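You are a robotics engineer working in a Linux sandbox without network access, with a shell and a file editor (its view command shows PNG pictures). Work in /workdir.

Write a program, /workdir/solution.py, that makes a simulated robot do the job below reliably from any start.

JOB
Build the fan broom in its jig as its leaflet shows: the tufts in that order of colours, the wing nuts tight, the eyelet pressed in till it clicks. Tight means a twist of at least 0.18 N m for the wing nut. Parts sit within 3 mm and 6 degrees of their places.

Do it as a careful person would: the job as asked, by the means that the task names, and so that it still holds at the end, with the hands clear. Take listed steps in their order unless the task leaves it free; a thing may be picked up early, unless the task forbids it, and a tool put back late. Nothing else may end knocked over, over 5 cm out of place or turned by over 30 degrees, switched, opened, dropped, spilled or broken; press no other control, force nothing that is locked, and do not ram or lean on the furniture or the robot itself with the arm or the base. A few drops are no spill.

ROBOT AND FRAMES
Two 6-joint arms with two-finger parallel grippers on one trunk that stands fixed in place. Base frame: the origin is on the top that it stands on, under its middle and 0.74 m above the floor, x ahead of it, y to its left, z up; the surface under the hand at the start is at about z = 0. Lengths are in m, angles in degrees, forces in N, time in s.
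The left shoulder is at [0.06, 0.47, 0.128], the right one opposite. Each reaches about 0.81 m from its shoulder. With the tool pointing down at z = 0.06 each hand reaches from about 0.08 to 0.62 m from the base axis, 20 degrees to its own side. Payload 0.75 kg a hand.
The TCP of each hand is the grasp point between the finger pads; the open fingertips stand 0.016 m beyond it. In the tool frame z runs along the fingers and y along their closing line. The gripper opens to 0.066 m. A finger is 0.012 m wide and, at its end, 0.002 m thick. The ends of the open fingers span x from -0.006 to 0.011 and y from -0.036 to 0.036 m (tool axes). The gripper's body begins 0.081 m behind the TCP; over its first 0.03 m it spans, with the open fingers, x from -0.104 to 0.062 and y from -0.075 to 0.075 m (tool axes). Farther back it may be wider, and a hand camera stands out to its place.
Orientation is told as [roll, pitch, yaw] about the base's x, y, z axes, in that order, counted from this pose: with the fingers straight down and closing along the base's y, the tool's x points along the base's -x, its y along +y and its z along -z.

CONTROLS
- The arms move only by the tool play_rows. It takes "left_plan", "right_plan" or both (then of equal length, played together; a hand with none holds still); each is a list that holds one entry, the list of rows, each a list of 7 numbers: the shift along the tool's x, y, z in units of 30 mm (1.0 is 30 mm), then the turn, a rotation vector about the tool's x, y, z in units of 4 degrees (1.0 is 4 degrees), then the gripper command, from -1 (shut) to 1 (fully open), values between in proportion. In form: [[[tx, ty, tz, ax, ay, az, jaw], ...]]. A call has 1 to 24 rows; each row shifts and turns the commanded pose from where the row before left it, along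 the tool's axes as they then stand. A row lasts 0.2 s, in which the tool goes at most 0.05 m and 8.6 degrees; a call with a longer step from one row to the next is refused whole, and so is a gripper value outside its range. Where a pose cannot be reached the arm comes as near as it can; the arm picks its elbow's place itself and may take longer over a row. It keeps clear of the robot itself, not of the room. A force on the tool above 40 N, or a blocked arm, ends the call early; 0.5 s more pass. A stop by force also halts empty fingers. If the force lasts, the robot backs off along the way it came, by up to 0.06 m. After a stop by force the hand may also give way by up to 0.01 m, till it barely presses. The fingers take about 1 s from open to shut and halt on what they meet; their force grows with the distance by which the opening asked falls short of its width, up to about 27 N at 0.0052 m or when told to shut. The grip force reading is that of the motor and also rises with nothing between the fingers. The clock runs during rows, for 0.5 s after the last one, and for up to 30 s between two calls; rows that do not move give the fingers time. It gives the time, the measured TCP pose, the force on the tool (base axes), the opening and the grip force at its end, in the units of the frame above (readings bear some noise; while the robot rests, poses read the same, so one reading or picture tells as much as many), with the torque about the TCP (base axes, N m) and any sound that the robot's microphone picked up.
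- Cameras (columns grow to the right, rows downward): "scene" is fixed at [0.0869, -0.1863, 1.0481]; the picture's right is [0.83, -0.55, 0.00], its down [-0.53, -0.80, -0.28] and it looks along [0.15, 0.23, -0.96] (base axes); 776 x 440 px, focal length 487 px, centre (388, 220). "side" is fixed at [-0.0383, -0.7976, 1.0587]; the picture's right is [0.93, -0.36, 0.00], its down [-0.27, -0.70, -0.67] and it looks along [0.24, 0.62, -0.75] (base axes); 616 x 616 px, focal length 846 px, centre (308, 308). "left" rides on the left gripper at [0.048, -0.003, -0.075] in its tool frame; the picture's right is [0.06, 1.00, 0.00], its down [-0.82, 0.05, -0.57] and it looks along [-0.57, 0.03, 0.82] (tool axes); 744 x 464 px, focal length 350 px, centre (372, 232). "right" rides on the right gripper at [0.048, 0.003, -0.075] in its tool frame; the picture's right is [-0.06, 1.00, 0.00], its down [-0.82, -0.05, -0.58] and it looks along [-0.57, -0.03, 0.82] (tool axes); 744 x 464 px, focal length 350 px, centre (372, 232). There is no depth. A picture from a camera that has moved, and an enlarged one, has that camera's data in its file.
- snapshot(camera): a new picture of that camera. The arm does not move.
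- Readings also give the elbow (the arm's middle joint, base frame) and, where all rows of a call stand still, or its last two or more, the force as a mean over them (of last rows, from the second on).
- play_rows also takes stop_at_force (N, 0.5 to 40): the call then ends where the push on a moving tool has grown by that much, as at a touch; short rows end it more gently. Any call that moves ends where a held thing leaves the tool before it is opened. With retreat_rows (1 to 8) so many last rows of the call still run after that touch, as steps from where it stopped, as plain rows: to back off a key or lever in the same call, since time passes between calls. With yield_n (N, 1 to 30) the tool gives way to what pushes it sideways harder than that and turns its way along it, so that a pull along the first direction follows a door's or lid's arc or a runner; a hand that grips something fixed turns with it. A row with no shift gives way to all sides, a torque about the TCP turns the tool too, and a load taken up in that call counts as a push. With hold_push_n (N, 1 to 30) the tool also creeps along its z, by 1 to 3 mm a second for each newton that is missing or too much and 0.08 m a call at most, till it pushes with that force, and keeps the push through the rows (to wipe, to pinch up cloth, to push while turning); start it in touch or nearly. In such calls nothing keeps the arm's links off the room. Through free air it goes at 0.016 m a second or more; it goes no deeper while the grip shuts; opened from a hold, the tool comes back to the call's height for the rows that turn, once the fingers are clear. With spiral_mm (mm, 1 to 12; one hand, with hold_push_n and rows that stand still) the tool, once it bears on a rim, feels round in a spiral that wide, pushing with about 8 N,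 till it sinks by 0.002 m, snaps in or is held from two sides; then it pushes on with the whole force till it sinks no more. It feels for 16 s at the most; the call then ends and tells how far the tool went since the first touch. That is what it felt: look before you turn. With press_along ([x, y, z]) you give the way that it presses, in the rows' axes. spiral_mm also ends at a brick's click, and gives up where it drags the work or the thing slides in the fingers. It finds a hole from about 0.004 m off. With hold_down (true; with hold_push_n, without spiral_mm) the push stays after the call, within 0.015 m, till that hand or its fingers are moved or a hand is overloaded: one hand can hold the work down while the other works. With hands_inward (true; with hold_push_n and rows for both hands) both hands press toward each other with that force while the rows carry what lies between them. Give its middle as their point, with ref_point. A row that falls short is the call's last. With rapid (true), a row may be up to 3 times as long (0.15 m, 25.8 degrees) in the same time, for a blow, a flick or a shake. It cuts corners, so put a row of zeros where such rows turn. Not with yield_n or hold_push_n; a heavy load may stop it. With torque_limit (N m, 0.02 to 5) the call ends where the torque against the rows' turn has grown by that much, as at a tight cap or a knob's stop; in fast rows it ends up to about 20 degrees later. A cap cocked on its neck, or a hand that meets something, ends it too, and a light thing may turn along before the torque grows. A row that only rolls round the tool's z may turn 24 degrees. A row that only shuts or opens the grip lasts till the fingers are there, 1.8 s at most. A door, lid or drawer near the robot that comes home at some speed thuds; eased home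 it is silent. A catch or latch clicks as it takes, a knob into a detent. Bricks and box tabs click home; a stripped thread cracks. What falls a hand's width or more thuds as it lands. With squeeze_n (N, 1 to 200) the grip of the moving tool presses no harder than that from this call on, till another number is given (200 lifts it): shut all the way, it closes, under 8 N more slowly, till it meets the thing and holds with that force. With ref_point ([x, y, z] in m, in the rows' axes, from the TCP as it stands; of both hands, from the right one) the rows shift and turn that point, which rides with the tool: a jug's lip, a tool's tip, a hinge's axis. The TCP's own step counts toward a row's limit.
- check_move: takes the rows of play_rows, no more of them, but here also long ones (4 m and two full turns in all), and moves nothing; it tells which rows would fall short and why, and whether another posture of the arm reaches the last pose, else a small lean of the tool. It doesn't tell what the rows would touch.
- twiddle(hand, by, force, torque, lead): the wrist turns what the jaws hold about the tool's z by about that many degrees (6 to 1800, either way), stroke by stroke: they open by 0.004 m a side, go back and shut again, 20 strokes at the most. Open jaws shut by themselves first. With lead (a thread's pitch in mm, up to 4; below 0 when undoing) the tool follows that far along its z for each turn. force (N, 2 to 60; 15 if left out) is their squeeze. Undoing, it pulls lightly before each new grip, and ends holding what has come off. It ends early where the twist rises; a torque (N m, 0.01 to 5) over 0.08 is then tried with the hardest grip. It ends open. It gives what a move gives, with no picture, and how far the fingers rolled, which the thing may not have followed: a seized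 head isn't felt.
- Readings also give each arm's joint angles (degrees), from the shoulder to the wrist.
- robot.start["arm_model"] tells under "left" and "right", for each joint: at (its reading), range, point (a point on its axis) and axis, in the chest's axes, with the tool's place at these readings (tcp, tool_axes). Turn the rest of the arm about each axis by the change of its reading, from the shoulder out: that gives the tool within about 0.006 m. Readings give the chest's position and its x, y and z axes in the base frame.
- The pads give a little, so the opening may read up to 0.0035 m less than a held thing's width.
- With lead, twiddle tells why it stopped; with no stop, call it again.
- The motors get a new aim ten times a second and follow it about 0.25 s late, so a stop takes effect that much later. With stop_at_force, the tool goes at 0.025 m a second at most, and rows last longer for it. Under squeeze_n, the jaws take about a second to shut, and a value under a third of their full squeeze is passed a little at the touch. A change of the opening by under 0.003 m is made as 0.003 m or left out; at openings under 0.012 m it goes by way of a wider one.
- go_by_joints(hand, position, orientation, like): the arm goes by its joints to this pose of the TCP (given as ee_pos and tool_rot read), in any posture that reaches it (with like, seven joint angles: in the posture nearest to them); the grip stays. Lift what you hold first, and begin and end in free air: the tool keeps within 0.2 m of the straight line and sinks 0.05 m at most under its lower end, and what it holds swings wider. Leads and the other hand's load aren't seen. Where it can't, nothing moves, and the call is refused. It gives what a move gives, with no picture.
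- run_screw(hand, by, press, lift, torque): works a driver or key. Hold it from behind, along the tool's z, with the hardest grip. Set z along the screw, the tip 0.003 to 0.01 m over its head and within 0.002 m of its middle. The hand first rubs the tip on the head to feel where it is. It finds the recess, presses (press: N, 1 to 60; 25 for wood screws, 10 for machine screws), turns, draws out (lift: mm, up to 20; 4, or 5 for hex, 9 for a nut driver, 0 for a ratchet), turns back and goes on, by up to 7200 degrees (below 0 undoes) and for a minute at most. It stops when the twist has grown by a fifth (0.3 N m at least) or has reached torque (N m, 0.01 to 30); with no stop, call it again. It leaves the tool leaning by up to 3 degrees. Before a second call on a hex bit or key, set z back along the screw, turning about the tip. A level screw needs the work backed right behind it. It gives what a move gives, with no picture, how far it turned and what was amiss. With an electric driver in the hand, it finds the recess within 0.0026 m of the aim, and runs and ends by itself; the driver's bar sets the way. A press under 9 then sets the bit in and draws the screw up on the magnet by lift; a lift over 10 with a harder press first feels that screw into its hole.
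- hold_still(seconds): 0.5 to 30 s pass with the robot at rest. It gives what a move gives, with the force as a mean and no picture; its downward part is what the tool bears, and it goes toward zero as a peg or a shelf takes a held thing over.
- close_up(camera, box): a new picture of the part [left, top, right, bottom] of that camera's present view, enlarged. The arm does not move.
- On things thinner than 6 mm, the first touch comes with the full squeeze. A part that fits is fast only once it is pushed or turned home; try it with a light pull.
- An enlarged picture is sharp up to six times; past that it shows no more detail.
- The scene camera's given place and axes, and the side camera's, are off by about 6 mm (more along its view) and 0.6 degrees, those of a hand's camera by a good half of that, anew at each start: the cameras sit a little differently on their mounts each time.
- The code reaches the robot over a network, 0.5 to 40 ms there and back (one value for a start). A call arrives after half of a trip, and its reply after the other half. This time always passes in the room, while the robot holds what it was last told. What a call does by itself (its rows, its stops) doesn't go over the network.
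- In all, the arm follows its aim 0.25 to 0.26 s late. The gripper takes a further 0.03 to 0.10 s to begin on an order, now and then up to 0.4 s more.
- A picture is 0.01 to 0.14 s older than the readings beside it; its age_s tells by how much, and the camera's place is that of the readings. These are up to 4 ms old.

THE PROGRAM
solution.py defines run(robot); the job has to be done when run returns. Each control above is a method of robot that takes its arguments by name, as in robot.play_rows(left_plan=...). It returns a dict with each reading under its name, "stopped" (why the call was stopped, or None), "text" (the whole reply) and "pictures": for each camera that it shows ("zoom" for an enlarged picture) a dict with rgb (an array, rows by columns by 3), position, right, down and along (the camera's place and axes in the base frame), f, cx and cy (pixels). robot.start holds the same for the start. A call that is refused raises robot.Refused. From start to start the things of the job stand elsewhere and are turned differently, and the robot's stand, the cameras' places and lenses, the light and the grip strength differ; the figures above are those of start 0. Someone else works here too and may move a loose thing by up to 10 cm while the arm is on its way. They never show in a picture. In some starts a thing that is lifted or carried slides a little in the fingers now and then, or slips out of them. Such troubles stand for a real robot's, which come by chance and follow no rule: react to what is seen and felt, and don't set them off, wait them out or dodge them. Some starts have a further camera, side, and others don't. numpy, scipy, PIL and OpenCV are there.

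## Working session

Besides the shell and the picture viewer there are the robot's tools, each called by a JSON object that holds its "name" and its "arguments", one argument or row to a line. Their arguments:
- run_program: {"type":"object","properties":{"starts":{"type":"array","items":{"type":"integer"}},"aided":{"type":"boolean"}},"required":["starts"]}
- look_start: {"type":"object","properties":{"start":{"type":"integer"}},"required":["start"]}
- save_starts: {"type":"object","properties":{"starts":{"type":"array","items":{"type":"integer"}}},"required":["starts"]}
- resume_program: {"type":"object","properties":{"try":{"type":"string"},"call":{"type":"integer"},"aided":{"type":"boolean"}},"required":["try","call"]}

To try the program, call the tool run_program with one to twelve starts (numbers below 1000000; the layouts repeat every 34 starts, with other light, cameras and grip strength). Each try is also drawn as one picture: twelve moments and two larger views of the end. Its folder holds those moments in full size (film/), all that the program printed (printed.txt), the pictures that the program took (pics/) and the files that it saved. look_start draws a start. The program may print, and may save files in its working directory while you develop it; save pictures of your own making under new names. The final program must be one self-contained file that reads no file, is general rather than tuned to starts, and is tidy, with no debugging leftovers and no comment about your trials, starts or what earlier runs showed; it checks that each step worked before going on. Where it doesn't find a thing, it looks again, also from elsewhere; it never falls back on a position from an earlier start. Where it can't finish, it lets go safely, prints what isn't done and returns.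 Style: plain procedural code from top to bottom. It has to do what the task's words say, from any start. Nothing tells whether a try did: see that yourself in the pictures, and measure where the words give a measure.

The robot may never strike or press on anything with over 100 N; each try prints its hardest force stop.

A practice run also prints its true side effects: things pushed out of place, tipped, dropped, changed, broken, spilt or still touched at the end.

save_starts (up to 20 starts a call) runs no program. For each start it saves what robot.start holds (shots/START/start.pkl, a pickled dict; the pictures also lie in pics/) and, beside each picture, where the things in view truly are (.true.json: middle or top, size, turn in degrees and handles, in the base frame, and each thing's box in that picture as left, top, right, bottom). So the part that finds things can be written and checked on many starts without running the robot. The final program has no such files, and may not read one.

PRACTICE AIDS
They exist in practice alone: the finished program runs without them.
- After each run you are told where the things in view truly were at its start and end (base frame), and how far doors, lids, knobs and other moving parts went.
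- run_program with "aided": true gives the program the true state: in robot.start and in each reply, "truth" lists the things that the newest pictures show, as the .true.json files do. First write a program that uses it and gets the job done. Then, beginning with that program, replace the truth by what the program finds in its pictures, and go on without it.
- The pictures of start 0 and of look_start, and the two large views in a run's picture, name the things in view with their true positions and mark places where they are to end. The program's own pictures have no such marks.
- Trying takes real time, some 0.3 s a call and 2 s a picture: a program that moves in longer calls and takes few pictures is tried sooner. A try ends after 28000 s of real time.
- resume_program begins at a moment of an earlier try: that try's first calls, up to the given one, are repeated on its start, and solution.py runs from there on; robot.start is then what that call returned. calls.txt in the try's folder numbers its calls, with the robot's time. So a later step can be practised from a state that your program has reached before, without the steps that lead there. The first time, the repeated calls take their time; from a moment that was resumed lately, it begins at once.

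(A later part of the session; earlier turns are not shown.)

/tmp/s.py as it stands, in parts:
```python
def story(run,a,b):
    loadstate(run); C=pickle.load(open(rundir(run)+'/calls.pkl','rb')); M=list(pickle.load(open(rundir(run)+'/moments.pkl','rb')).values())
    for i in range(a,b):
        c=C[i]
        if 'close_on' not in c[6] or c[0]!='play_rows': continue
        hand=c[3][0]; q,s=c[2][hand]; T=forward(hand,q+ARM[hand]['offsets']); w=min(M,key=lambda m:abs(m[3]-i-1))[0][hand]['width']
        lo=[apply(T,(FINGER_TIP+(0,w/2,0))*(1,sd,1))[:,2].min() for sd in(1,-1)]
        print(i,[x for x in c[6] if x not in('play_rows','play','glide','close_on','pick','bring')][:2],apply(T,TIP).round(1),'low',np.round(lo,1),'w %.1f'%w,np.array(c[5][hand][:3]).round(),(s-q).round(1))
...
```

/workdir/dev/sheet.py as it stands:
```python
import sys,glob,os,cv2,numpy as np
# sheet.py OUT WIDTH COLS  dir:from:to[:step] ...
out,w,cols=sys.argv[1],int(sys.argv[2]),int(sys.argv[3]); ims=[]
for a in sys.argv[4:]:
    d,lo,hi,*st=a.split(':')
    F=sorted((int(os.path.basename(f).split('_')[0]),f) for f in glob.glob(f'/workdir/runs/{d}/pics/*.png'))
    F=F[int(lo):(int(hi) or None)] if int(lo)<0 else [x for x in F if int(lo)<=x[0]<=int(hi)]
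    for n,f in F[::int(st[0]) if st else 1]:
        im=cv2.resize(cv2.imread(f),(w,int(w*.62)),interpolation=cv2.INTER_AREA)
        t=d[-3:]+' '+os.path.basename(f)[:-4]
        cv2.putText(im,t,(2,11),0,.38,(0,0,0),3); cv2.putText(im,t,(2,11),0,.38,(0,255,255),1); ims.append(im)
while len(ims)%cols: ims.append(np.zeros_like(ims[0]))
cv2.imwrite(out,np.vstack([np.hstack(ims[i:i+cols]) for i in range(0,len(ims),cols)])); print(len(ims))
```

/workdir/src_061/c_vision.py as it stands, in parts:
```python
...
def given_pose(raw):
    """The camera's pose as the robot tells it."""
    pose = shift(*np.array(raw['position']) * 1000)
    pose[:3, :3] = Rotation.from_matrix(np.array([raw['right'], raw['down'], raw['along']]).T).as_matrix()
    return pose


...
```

View /workdir/viz/end62.png

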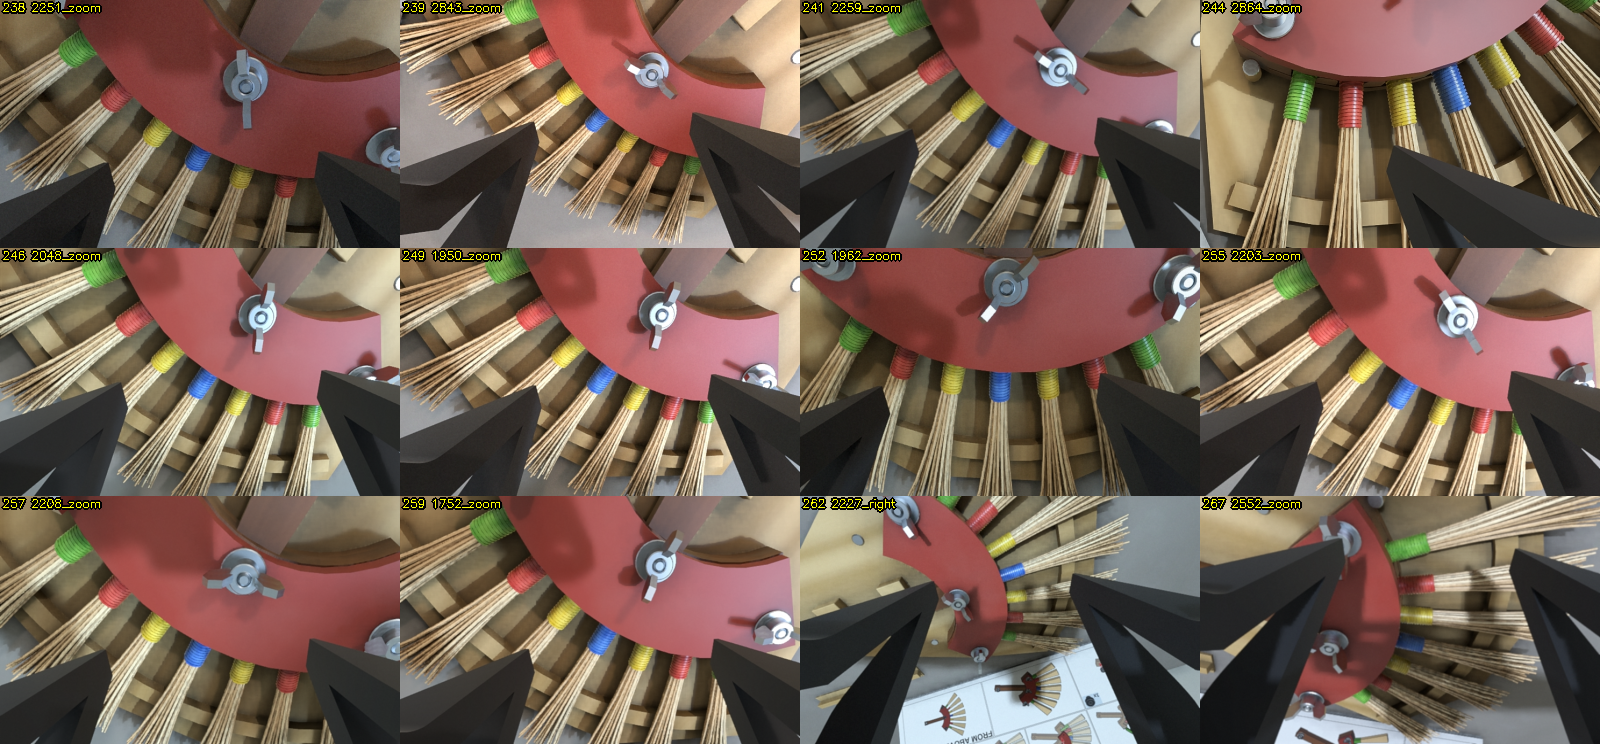

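View /workdir/viz/s244a.png

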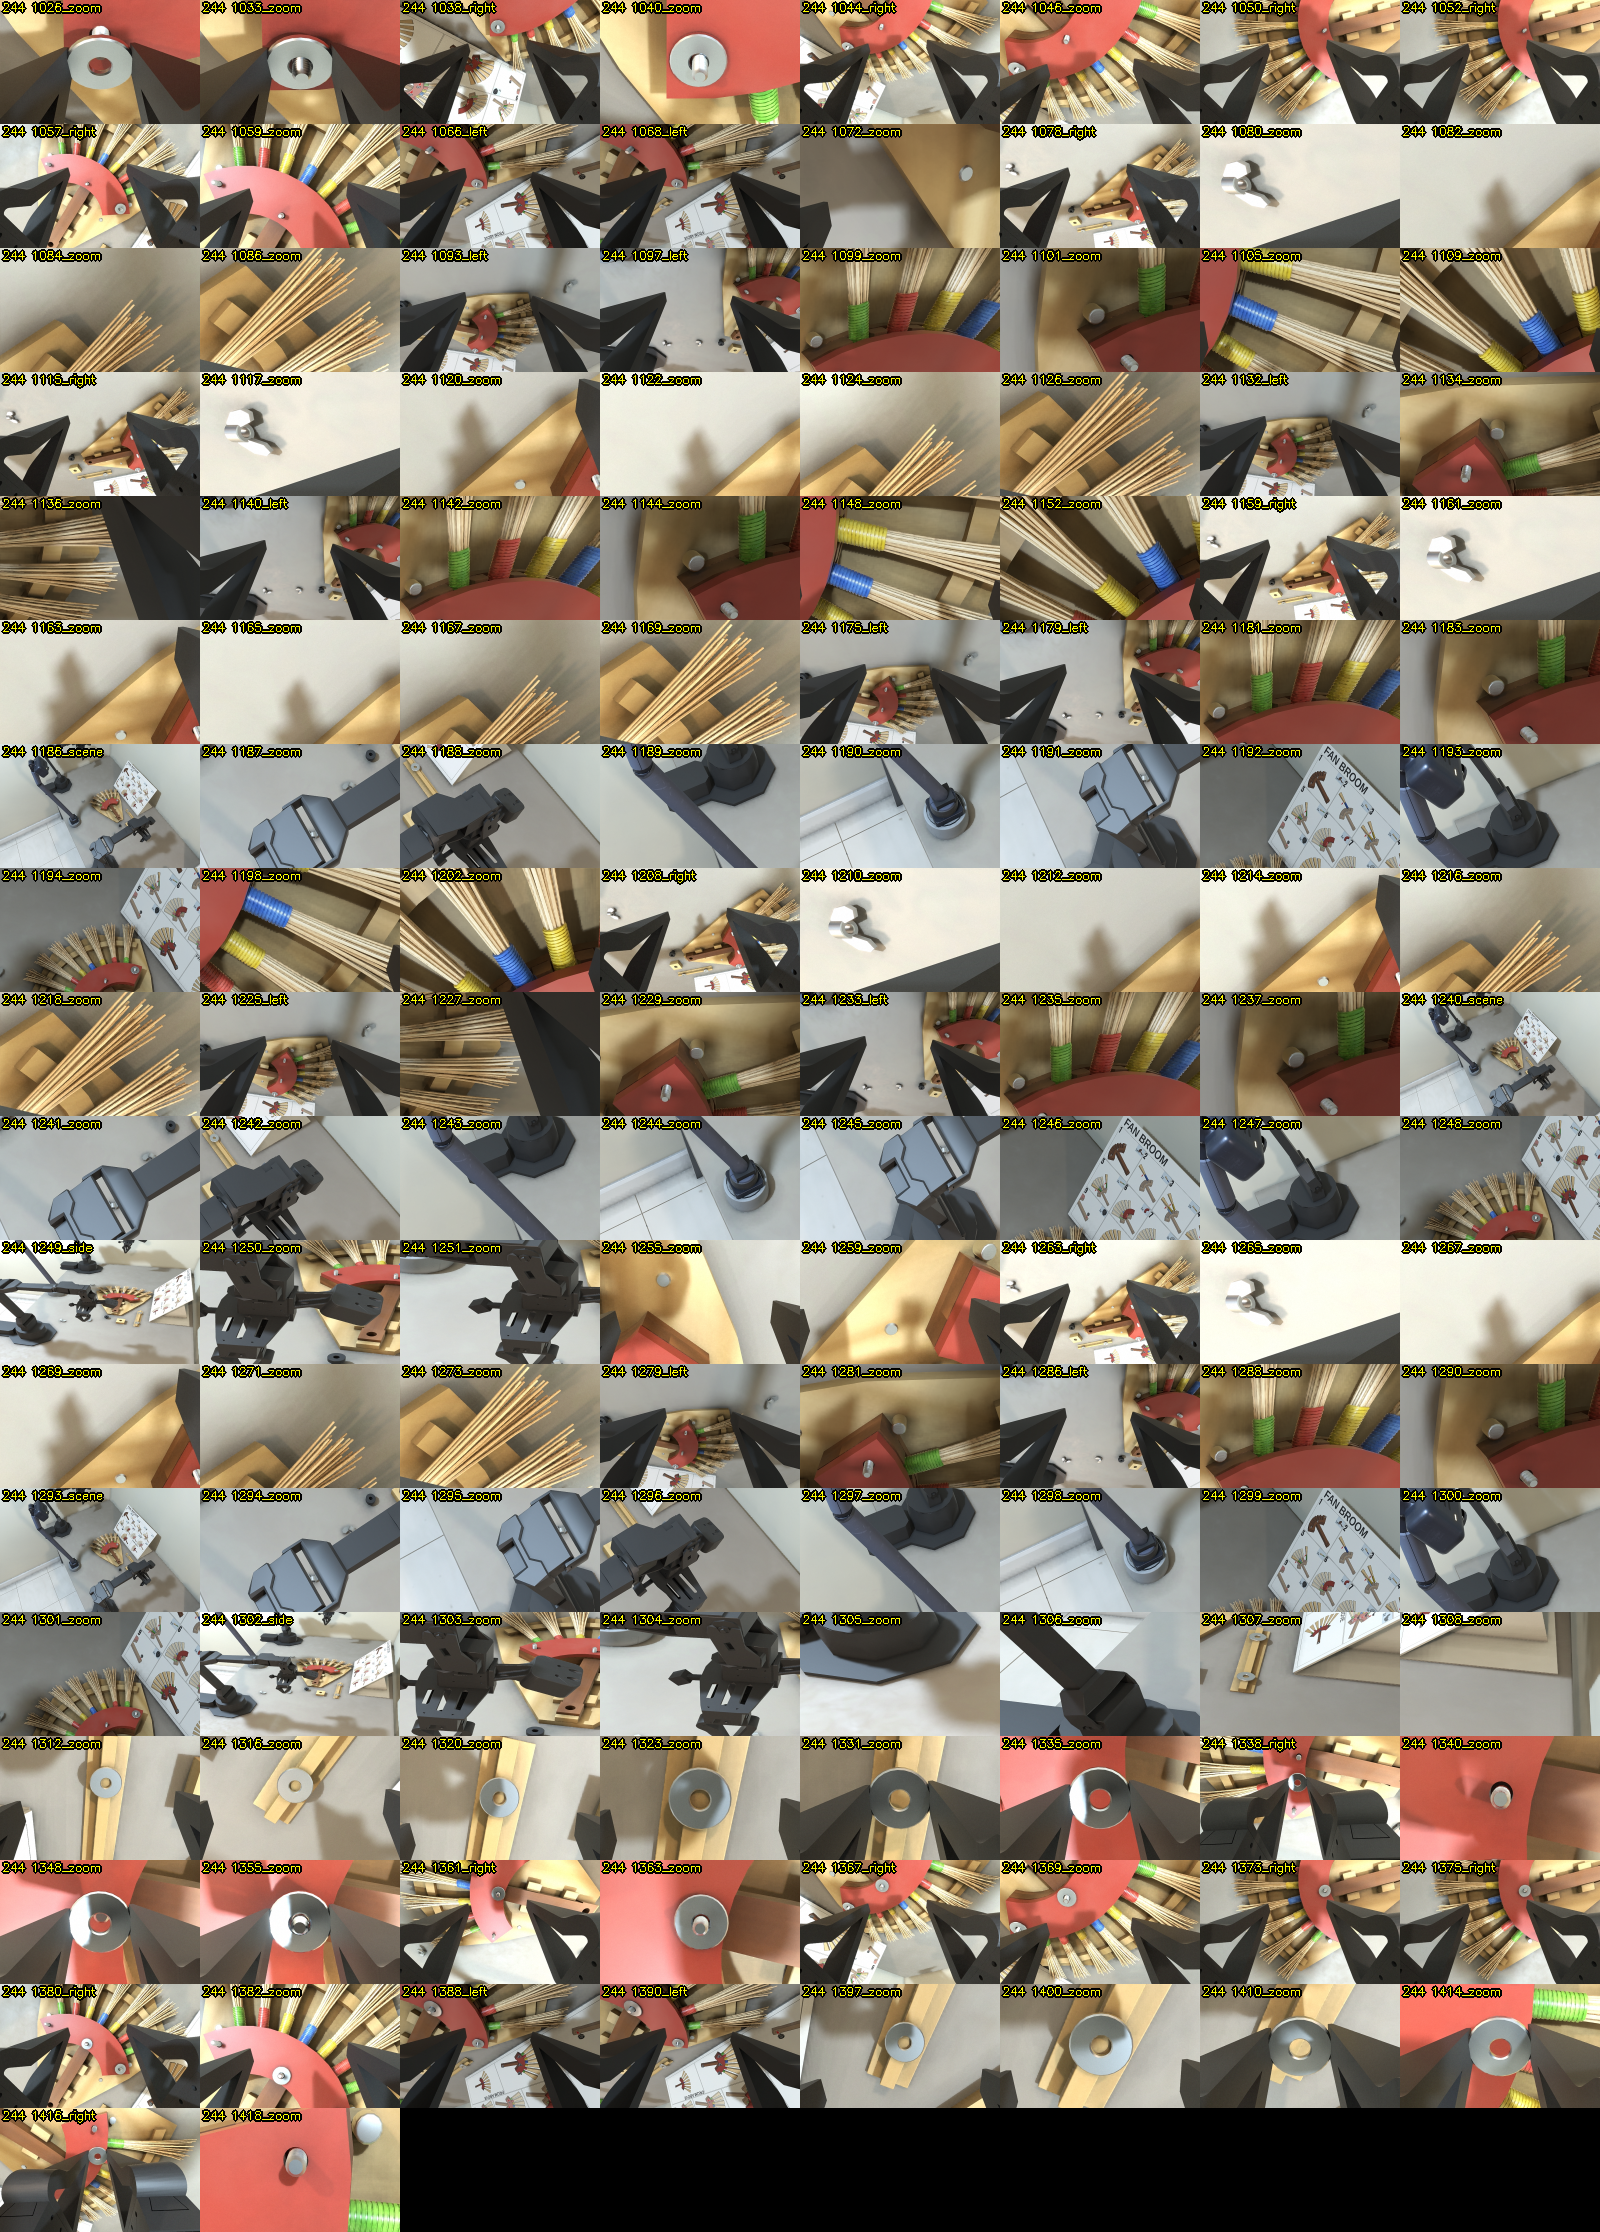

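View /workdir/viz/s241a.png

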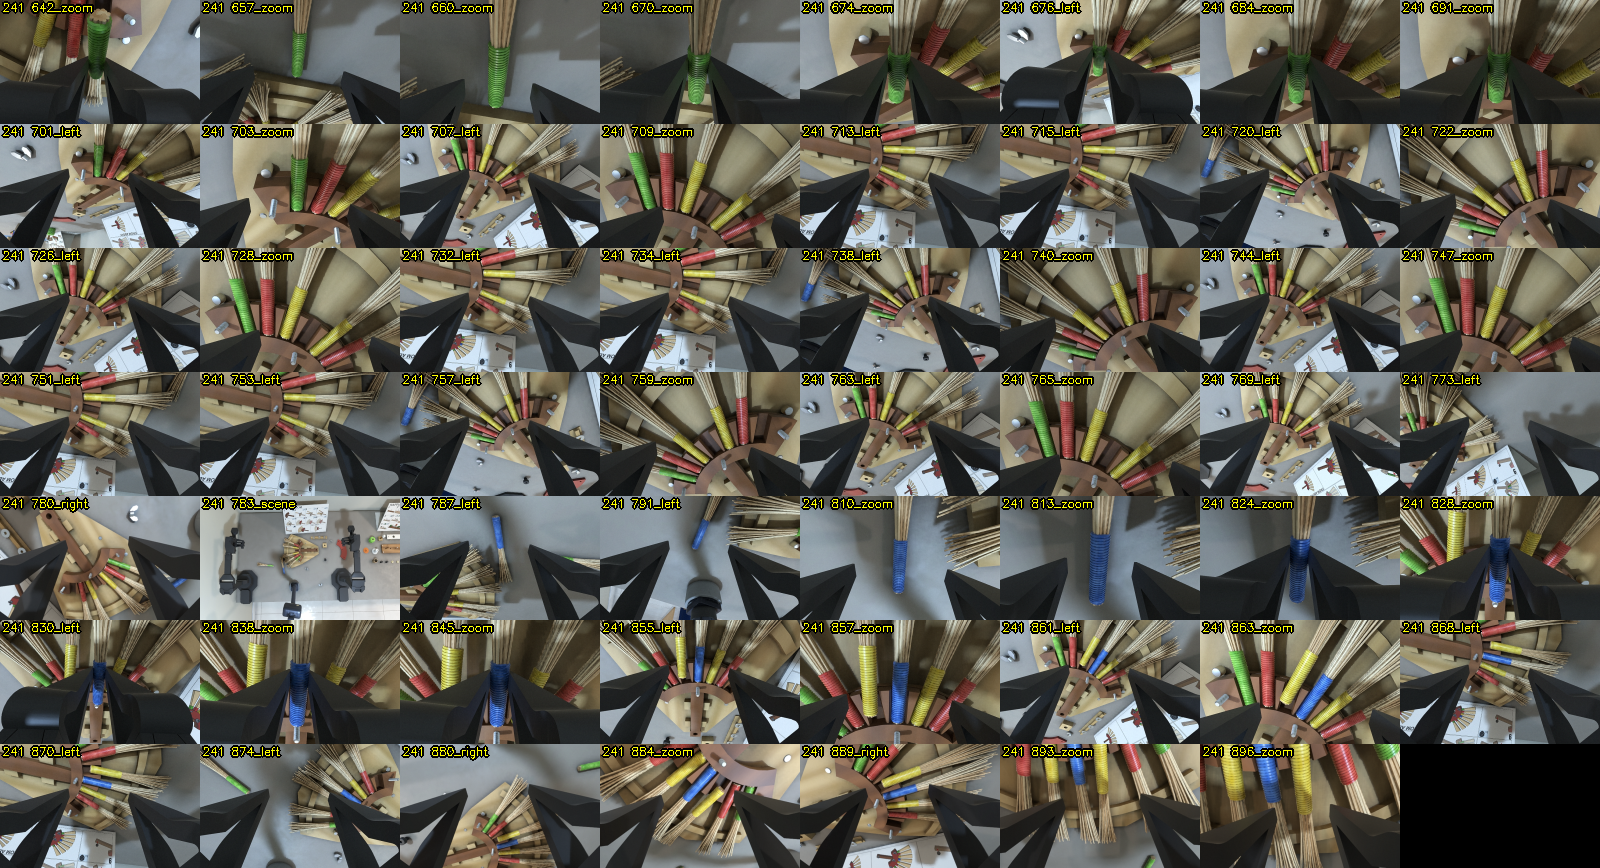

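```bash
cd /workdir; python3 dev/sheet.py viz/s241b.png 320 5 062_start241:575:660; sed -n 595,640p runs/062_start241/calls.txt | tr '\n' ';'; python3 dev/sheet.py viz/s244b.png 160 10 062_start244:1780:2560:2
```

```text
15
595 477.6 s play_rows;596 478.3 s go_by_joints;597 479.3 s hold_still;598 479.3 s close_up;599 480.2 s play_rows;600 486.8 s play_rows;601 492.1 s play_rows;602 494.6 s play_rows;603 495.4 s go_by_joints;604 497.1 s play_rows;605 498.0 s play_rows;606 499.3 s play_rows;607 500.7 s play_rows;608 507.6 s play_rows;609 508.9 s play_rows;610 509.7 s go_by_joints;611 510.7 s hold_still;612 510.7 s close_up;613 511.9 s play_rows;614 512.9 s hold_still;615 512.9 s close_up;616 514.0 s play_rows;617 515.7 s play_rows;618 516.4 s play_rows;619 517.1 s play_rows;620 517.8 s play_rows;621 518.5 s play_rows;622 519.7 s play_rows;623 520.8 s play_rows;624 521.8 s hold_still;625 521.8 s close_up;626 524.8 s play_rows;627 525.6 s go_by_joints;628 526.6 s hold_still;629 526.6 s close_up;630 527.6 s hold_still;631 527.6 s snapshot;632 528.9 s play_rows;633 529.8 s play_rows;634 530.5 s play_rows;635 531.3 s play_rows;636 532.0 s play_rows;637 532.7 s play_rows;638 533.7 s hold_still;639 533.7 s close_up;640 534.5 s play_rows;90
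```

View /workdir/viz/s241b.png

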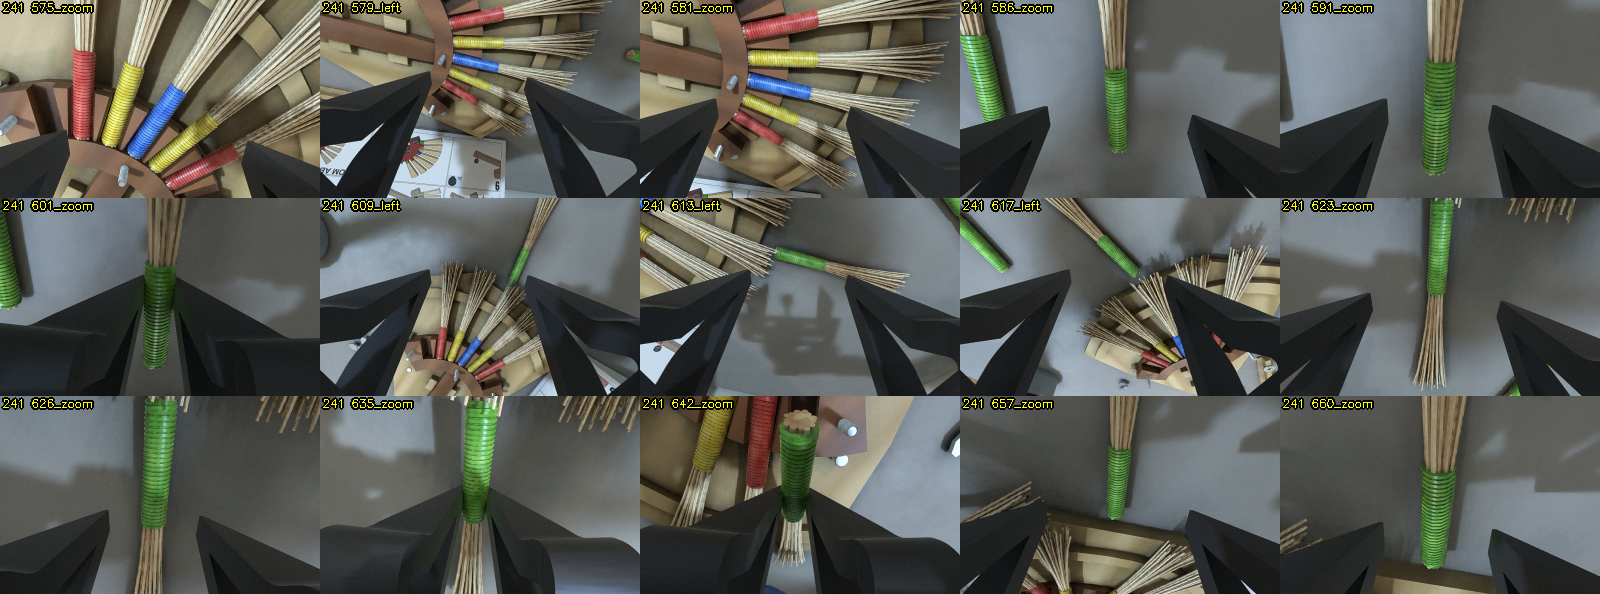

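View /workdir/viz/s244b.png

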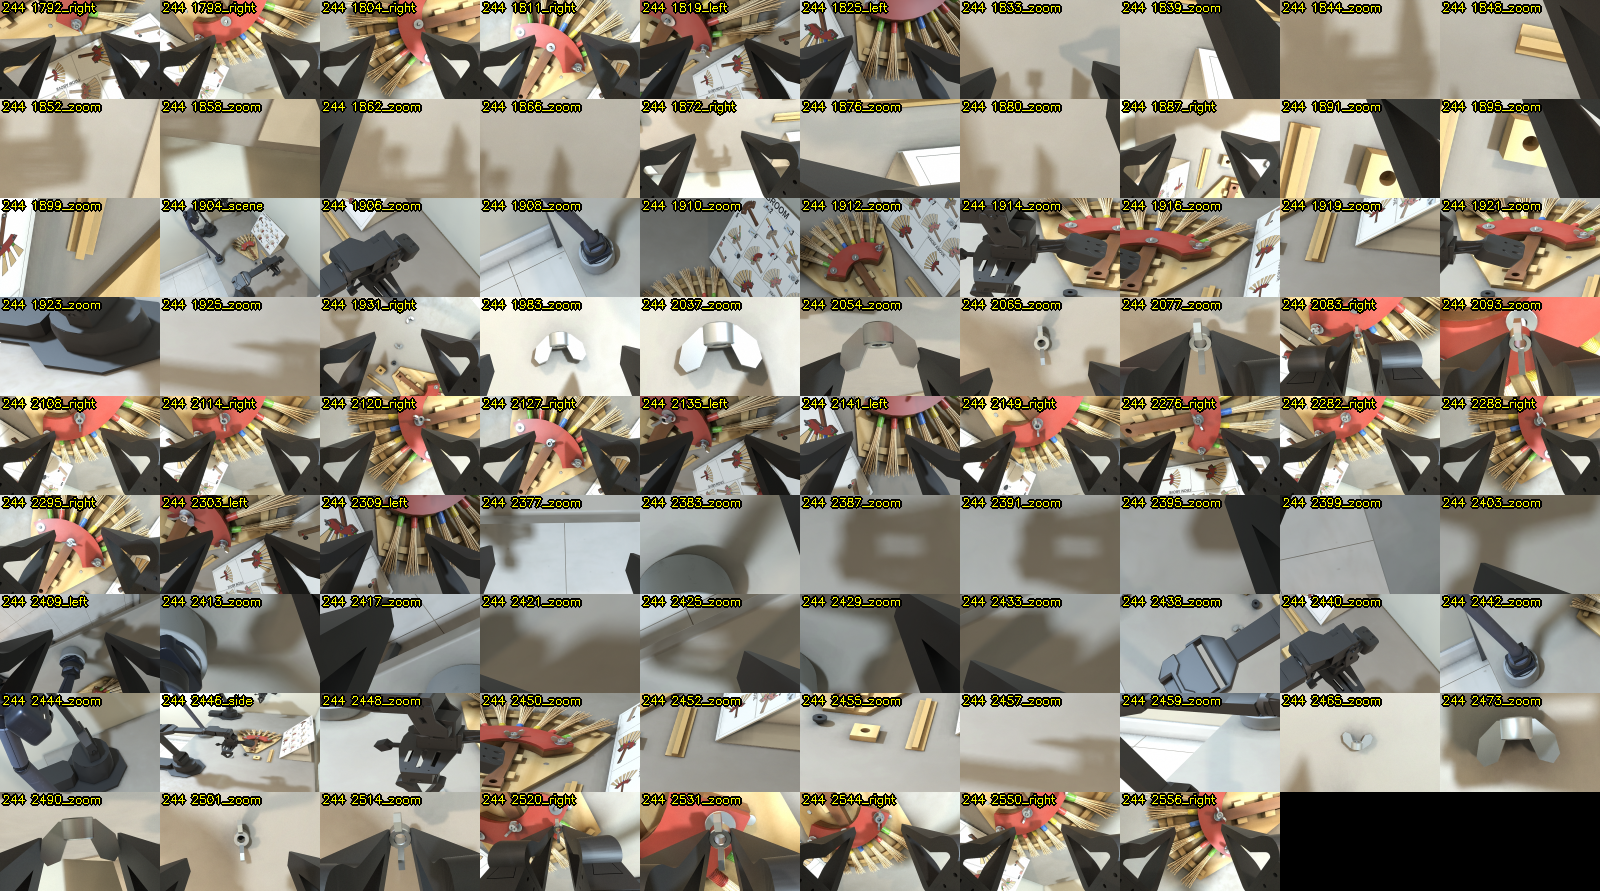

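```bash
cd /workdir; cat > dev/story.py <<'EOF'
import sys,glob,os,cv2,json,numpy as np
# story.py OUT RUN starts... : only the first picture after the camera has moved far, low views only
rows=[]; w,h,cols=100,62,16
for s in sys.argv[3:]:
    F=sorted((int(os.path.basename(f).split('_')[0]),f) for f in glob.glob(f'/workdir/runs/{sys.argv[2]}_start{s}/pics/*.png')); ims=[]; last=None
    for n,f in F:
        j=json.load(open(f[:-4]+'.json')); p=np.array(j['position'])
        if n<90 or 'zoom' not in f or p[2]>.172: continue
        if last is not None and np.linalg.norm(p-last)<.03: continue
        last=p
        im=cv2.resize(cv2.imread(f),(w,h),interpolation=cv2.INTER_AREA); t=(s+' ' if not ims else '')+str(n)
        cv2.putText(im,t,(1,9),0,.32,(0,0,0),3); cv2.putText(im,t,(1,9),0,.32,(0,255,255),1); ims.append(im)
    print(s,len(ims))
    while len(ims)%cols: ims.append(np.zeros_like(ims[0]))
    rows+=[np.hstack(ims[i:i+cols]) for i in range(0,len(ims),cols)]+[np.full((5,w*cols,3),255,np.uint8)]
cv2.imwrite(sys.argv[1],np.vstack(rows))
EOF
python3 dev/story.py viz/st1.png 062 238 239 246 249 252; python3 dev/story.py viz/st2.png 062 255 257 259 262 267
```

```text
238 53
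239 53
246 59
249 56
252 55
255 57
257 56
259 65
262 59
267 51
```

View /workdir/viz/st1.png

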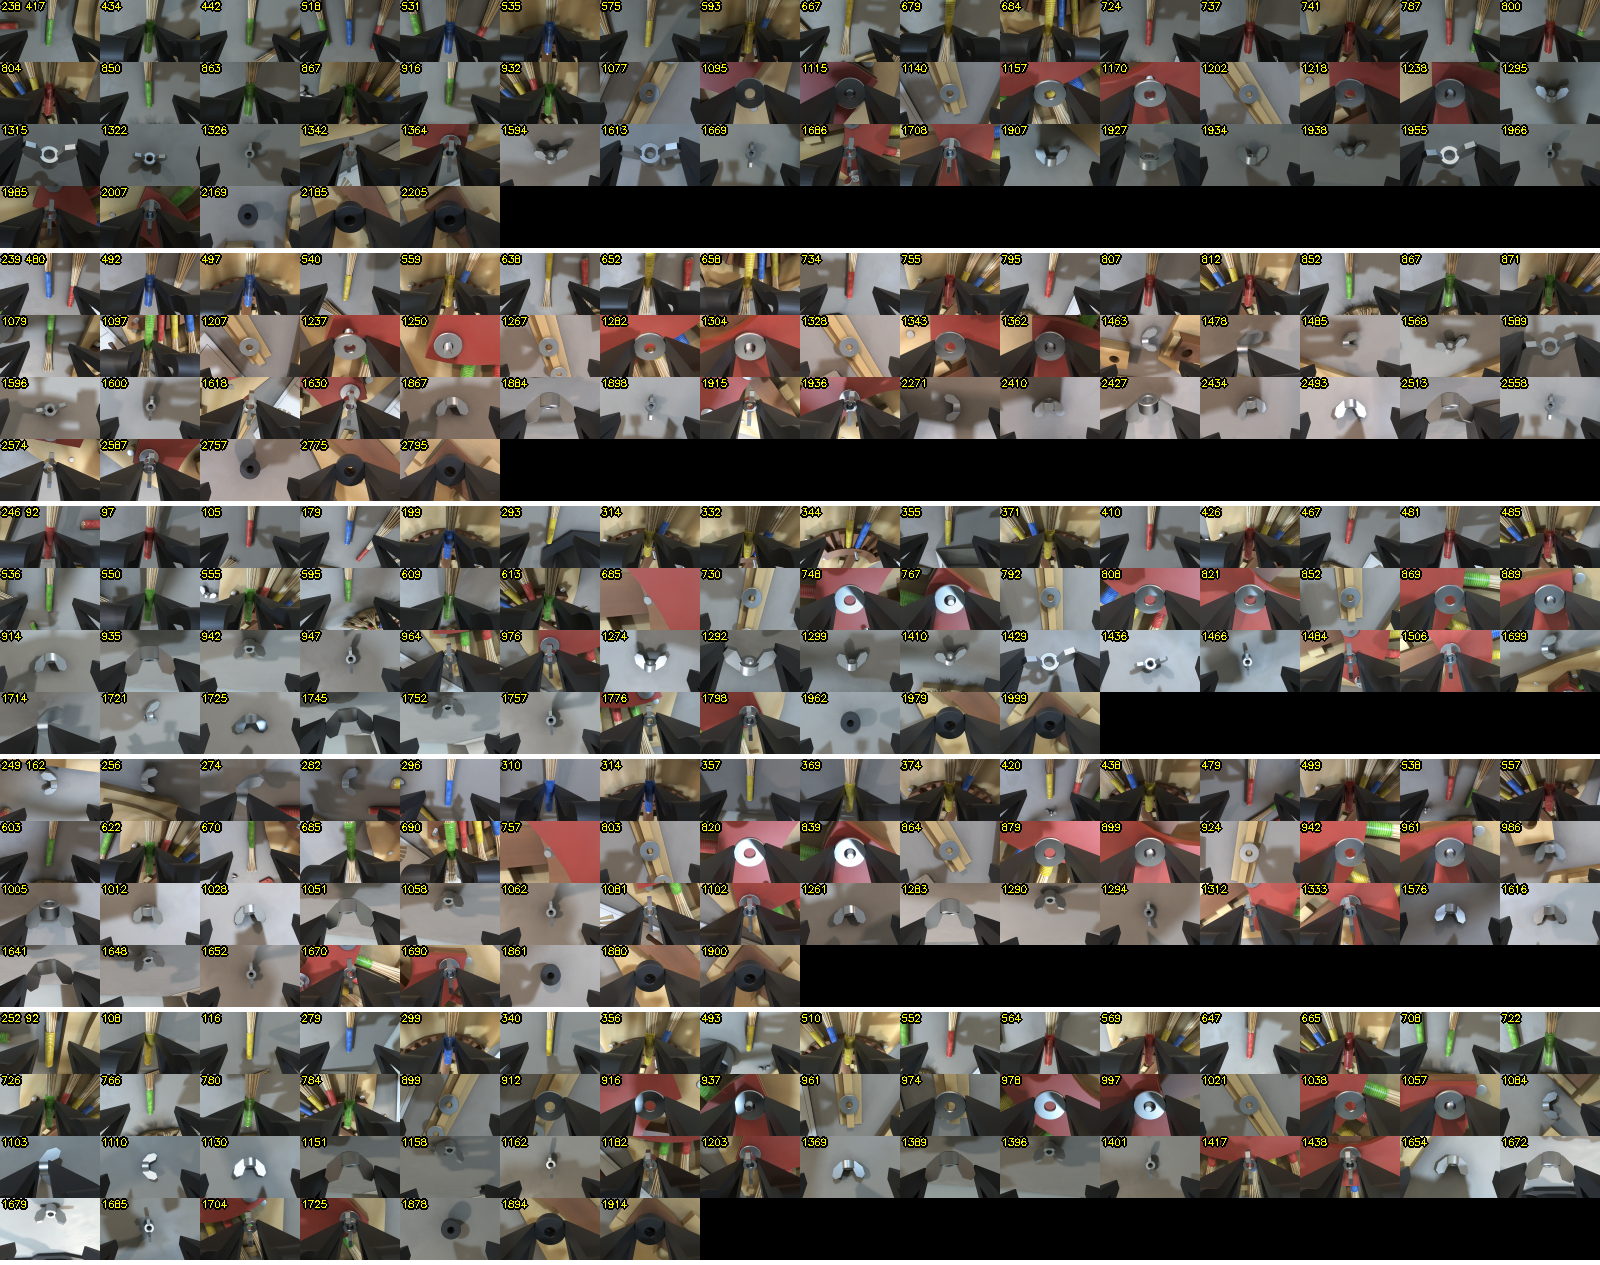

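View /workdir/viz/st2.png

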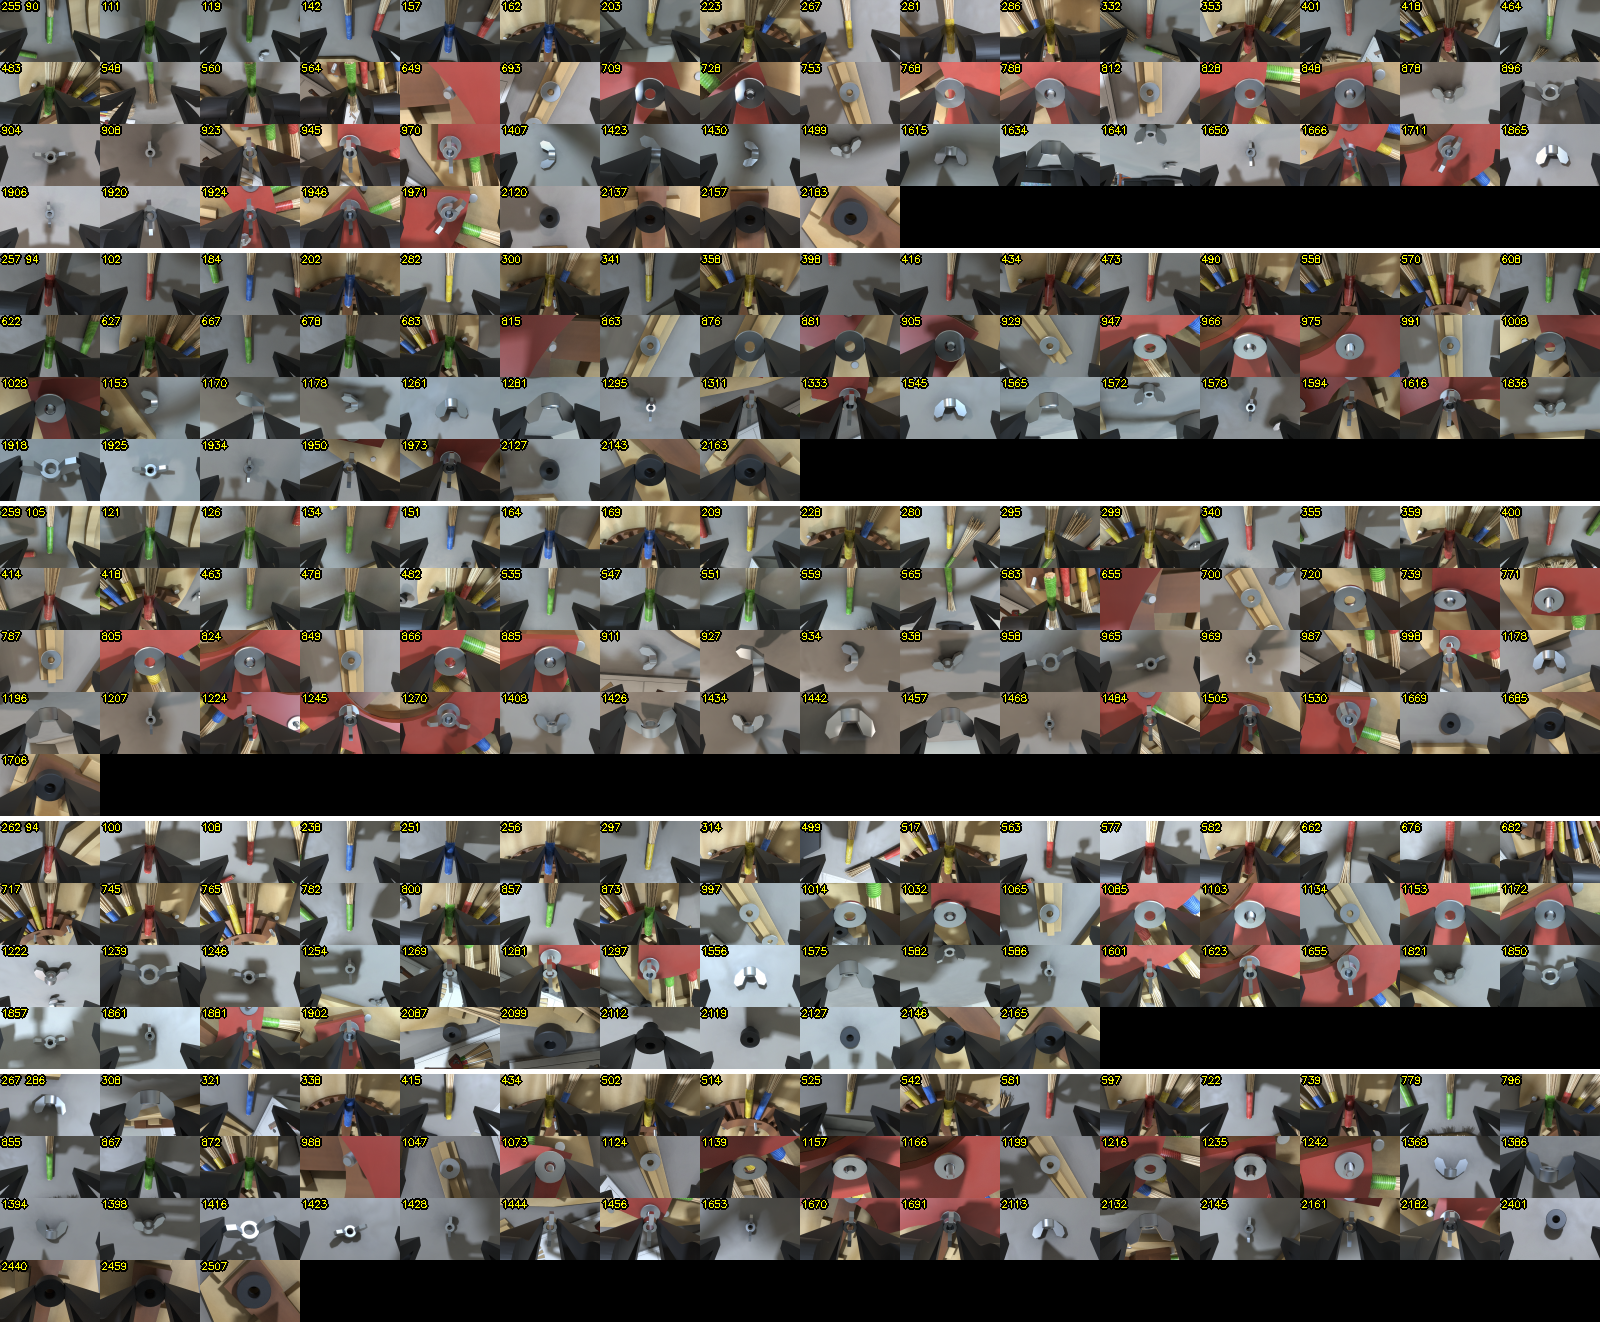

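```bash
cd /workdir; python3 - <<'EOF'
import glob,os,json,cv2,numpy as np
F=sorted((int(os.path.basename(f).split('_')[0]),f) for f in glob.glob('runs/062_start241/pics/*zoom.png')); P=np.array([.419,-.064,.047]); out=[]
for n,f in F:
    j=json.load(open(f[:-4]+'.json')); d=P-np.array(j['position']); z=d@j['along']
    if n<1300 or z<.02: continue
    u,v=j['f']*(d@j['right'])/z+j['cx'],j['f']*(d@j['down'])/z+j['cy']
    if 150<u<600 and 80<v<390 and j['f']/z>5000: out.append((n,f))
print([n for n,_ in out]); pick=[out[0],out[len(out)//2],out[-1]]; ims=[]
for n,f in pick:
    im=cv2.resize(cv2.imread(f),(420,262)); cv2.putText(im,str(n),(3,14),0,.5,(0,255,255),1); ims.append(im)
cv2.imwrite('viz/w241.png',np.hstack(ims))
EOF
cmp solution.py runs/062_start267/solution.py && echo "solution.py is the file that was run"; grep -n "^import\|^from" solution.py; grep -n "#" solution.py | grep -v -- "-----"; grep -nEi "open\(|pickle|truth|debug|todo|\btrial" solution.py; grep -n "print(" solution.py | cut -c1-90
```

```text
[1491, 1499, 1508, 1515, 1534, 1666]
solution.py is the file that was run
2:import itertools
4:import cv2
5:import numpy as np
6:from numpy.linalg import inv, norm
7:from scipy.optimize import least_squares
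8:from scipy.spatial import ConvexHull
9:from scipy.spatial.transform import Rotation
1014:# The ways a part can rest on a level face, each with the span of headings over which it looks different.
1020:# The ways a washer can lean on a wall.
1595:# How high over its seat a part begins to go in, and how high it is let go.
1597:# How far the plate and the clamp can move against the stock.
1599:# Where to aim, try by try, outward and sideways from the shoulder. A soft arm that presses down slides outward.
1517:def footprint(part, pose):
1530:    return later[0] > now[0] + 1.5 or distance(before, footprint(part, part['pose']))
1544:        poses = [pose for pose in poses if distance(solids, footprint(part, pose)).mi
2321:            print(f'While clearing the hands: {trouble}.')
2323:    print(f'Not done: {", ".join(map(name, left))}; {reason or "not at the end of its
```

View /workdir/viz/w241.png

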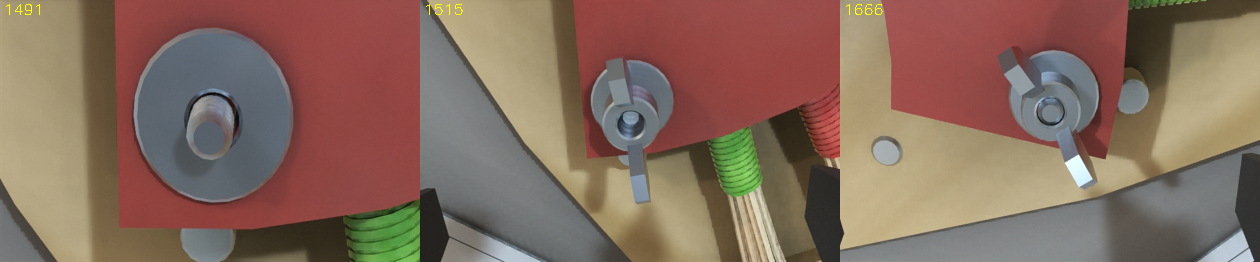

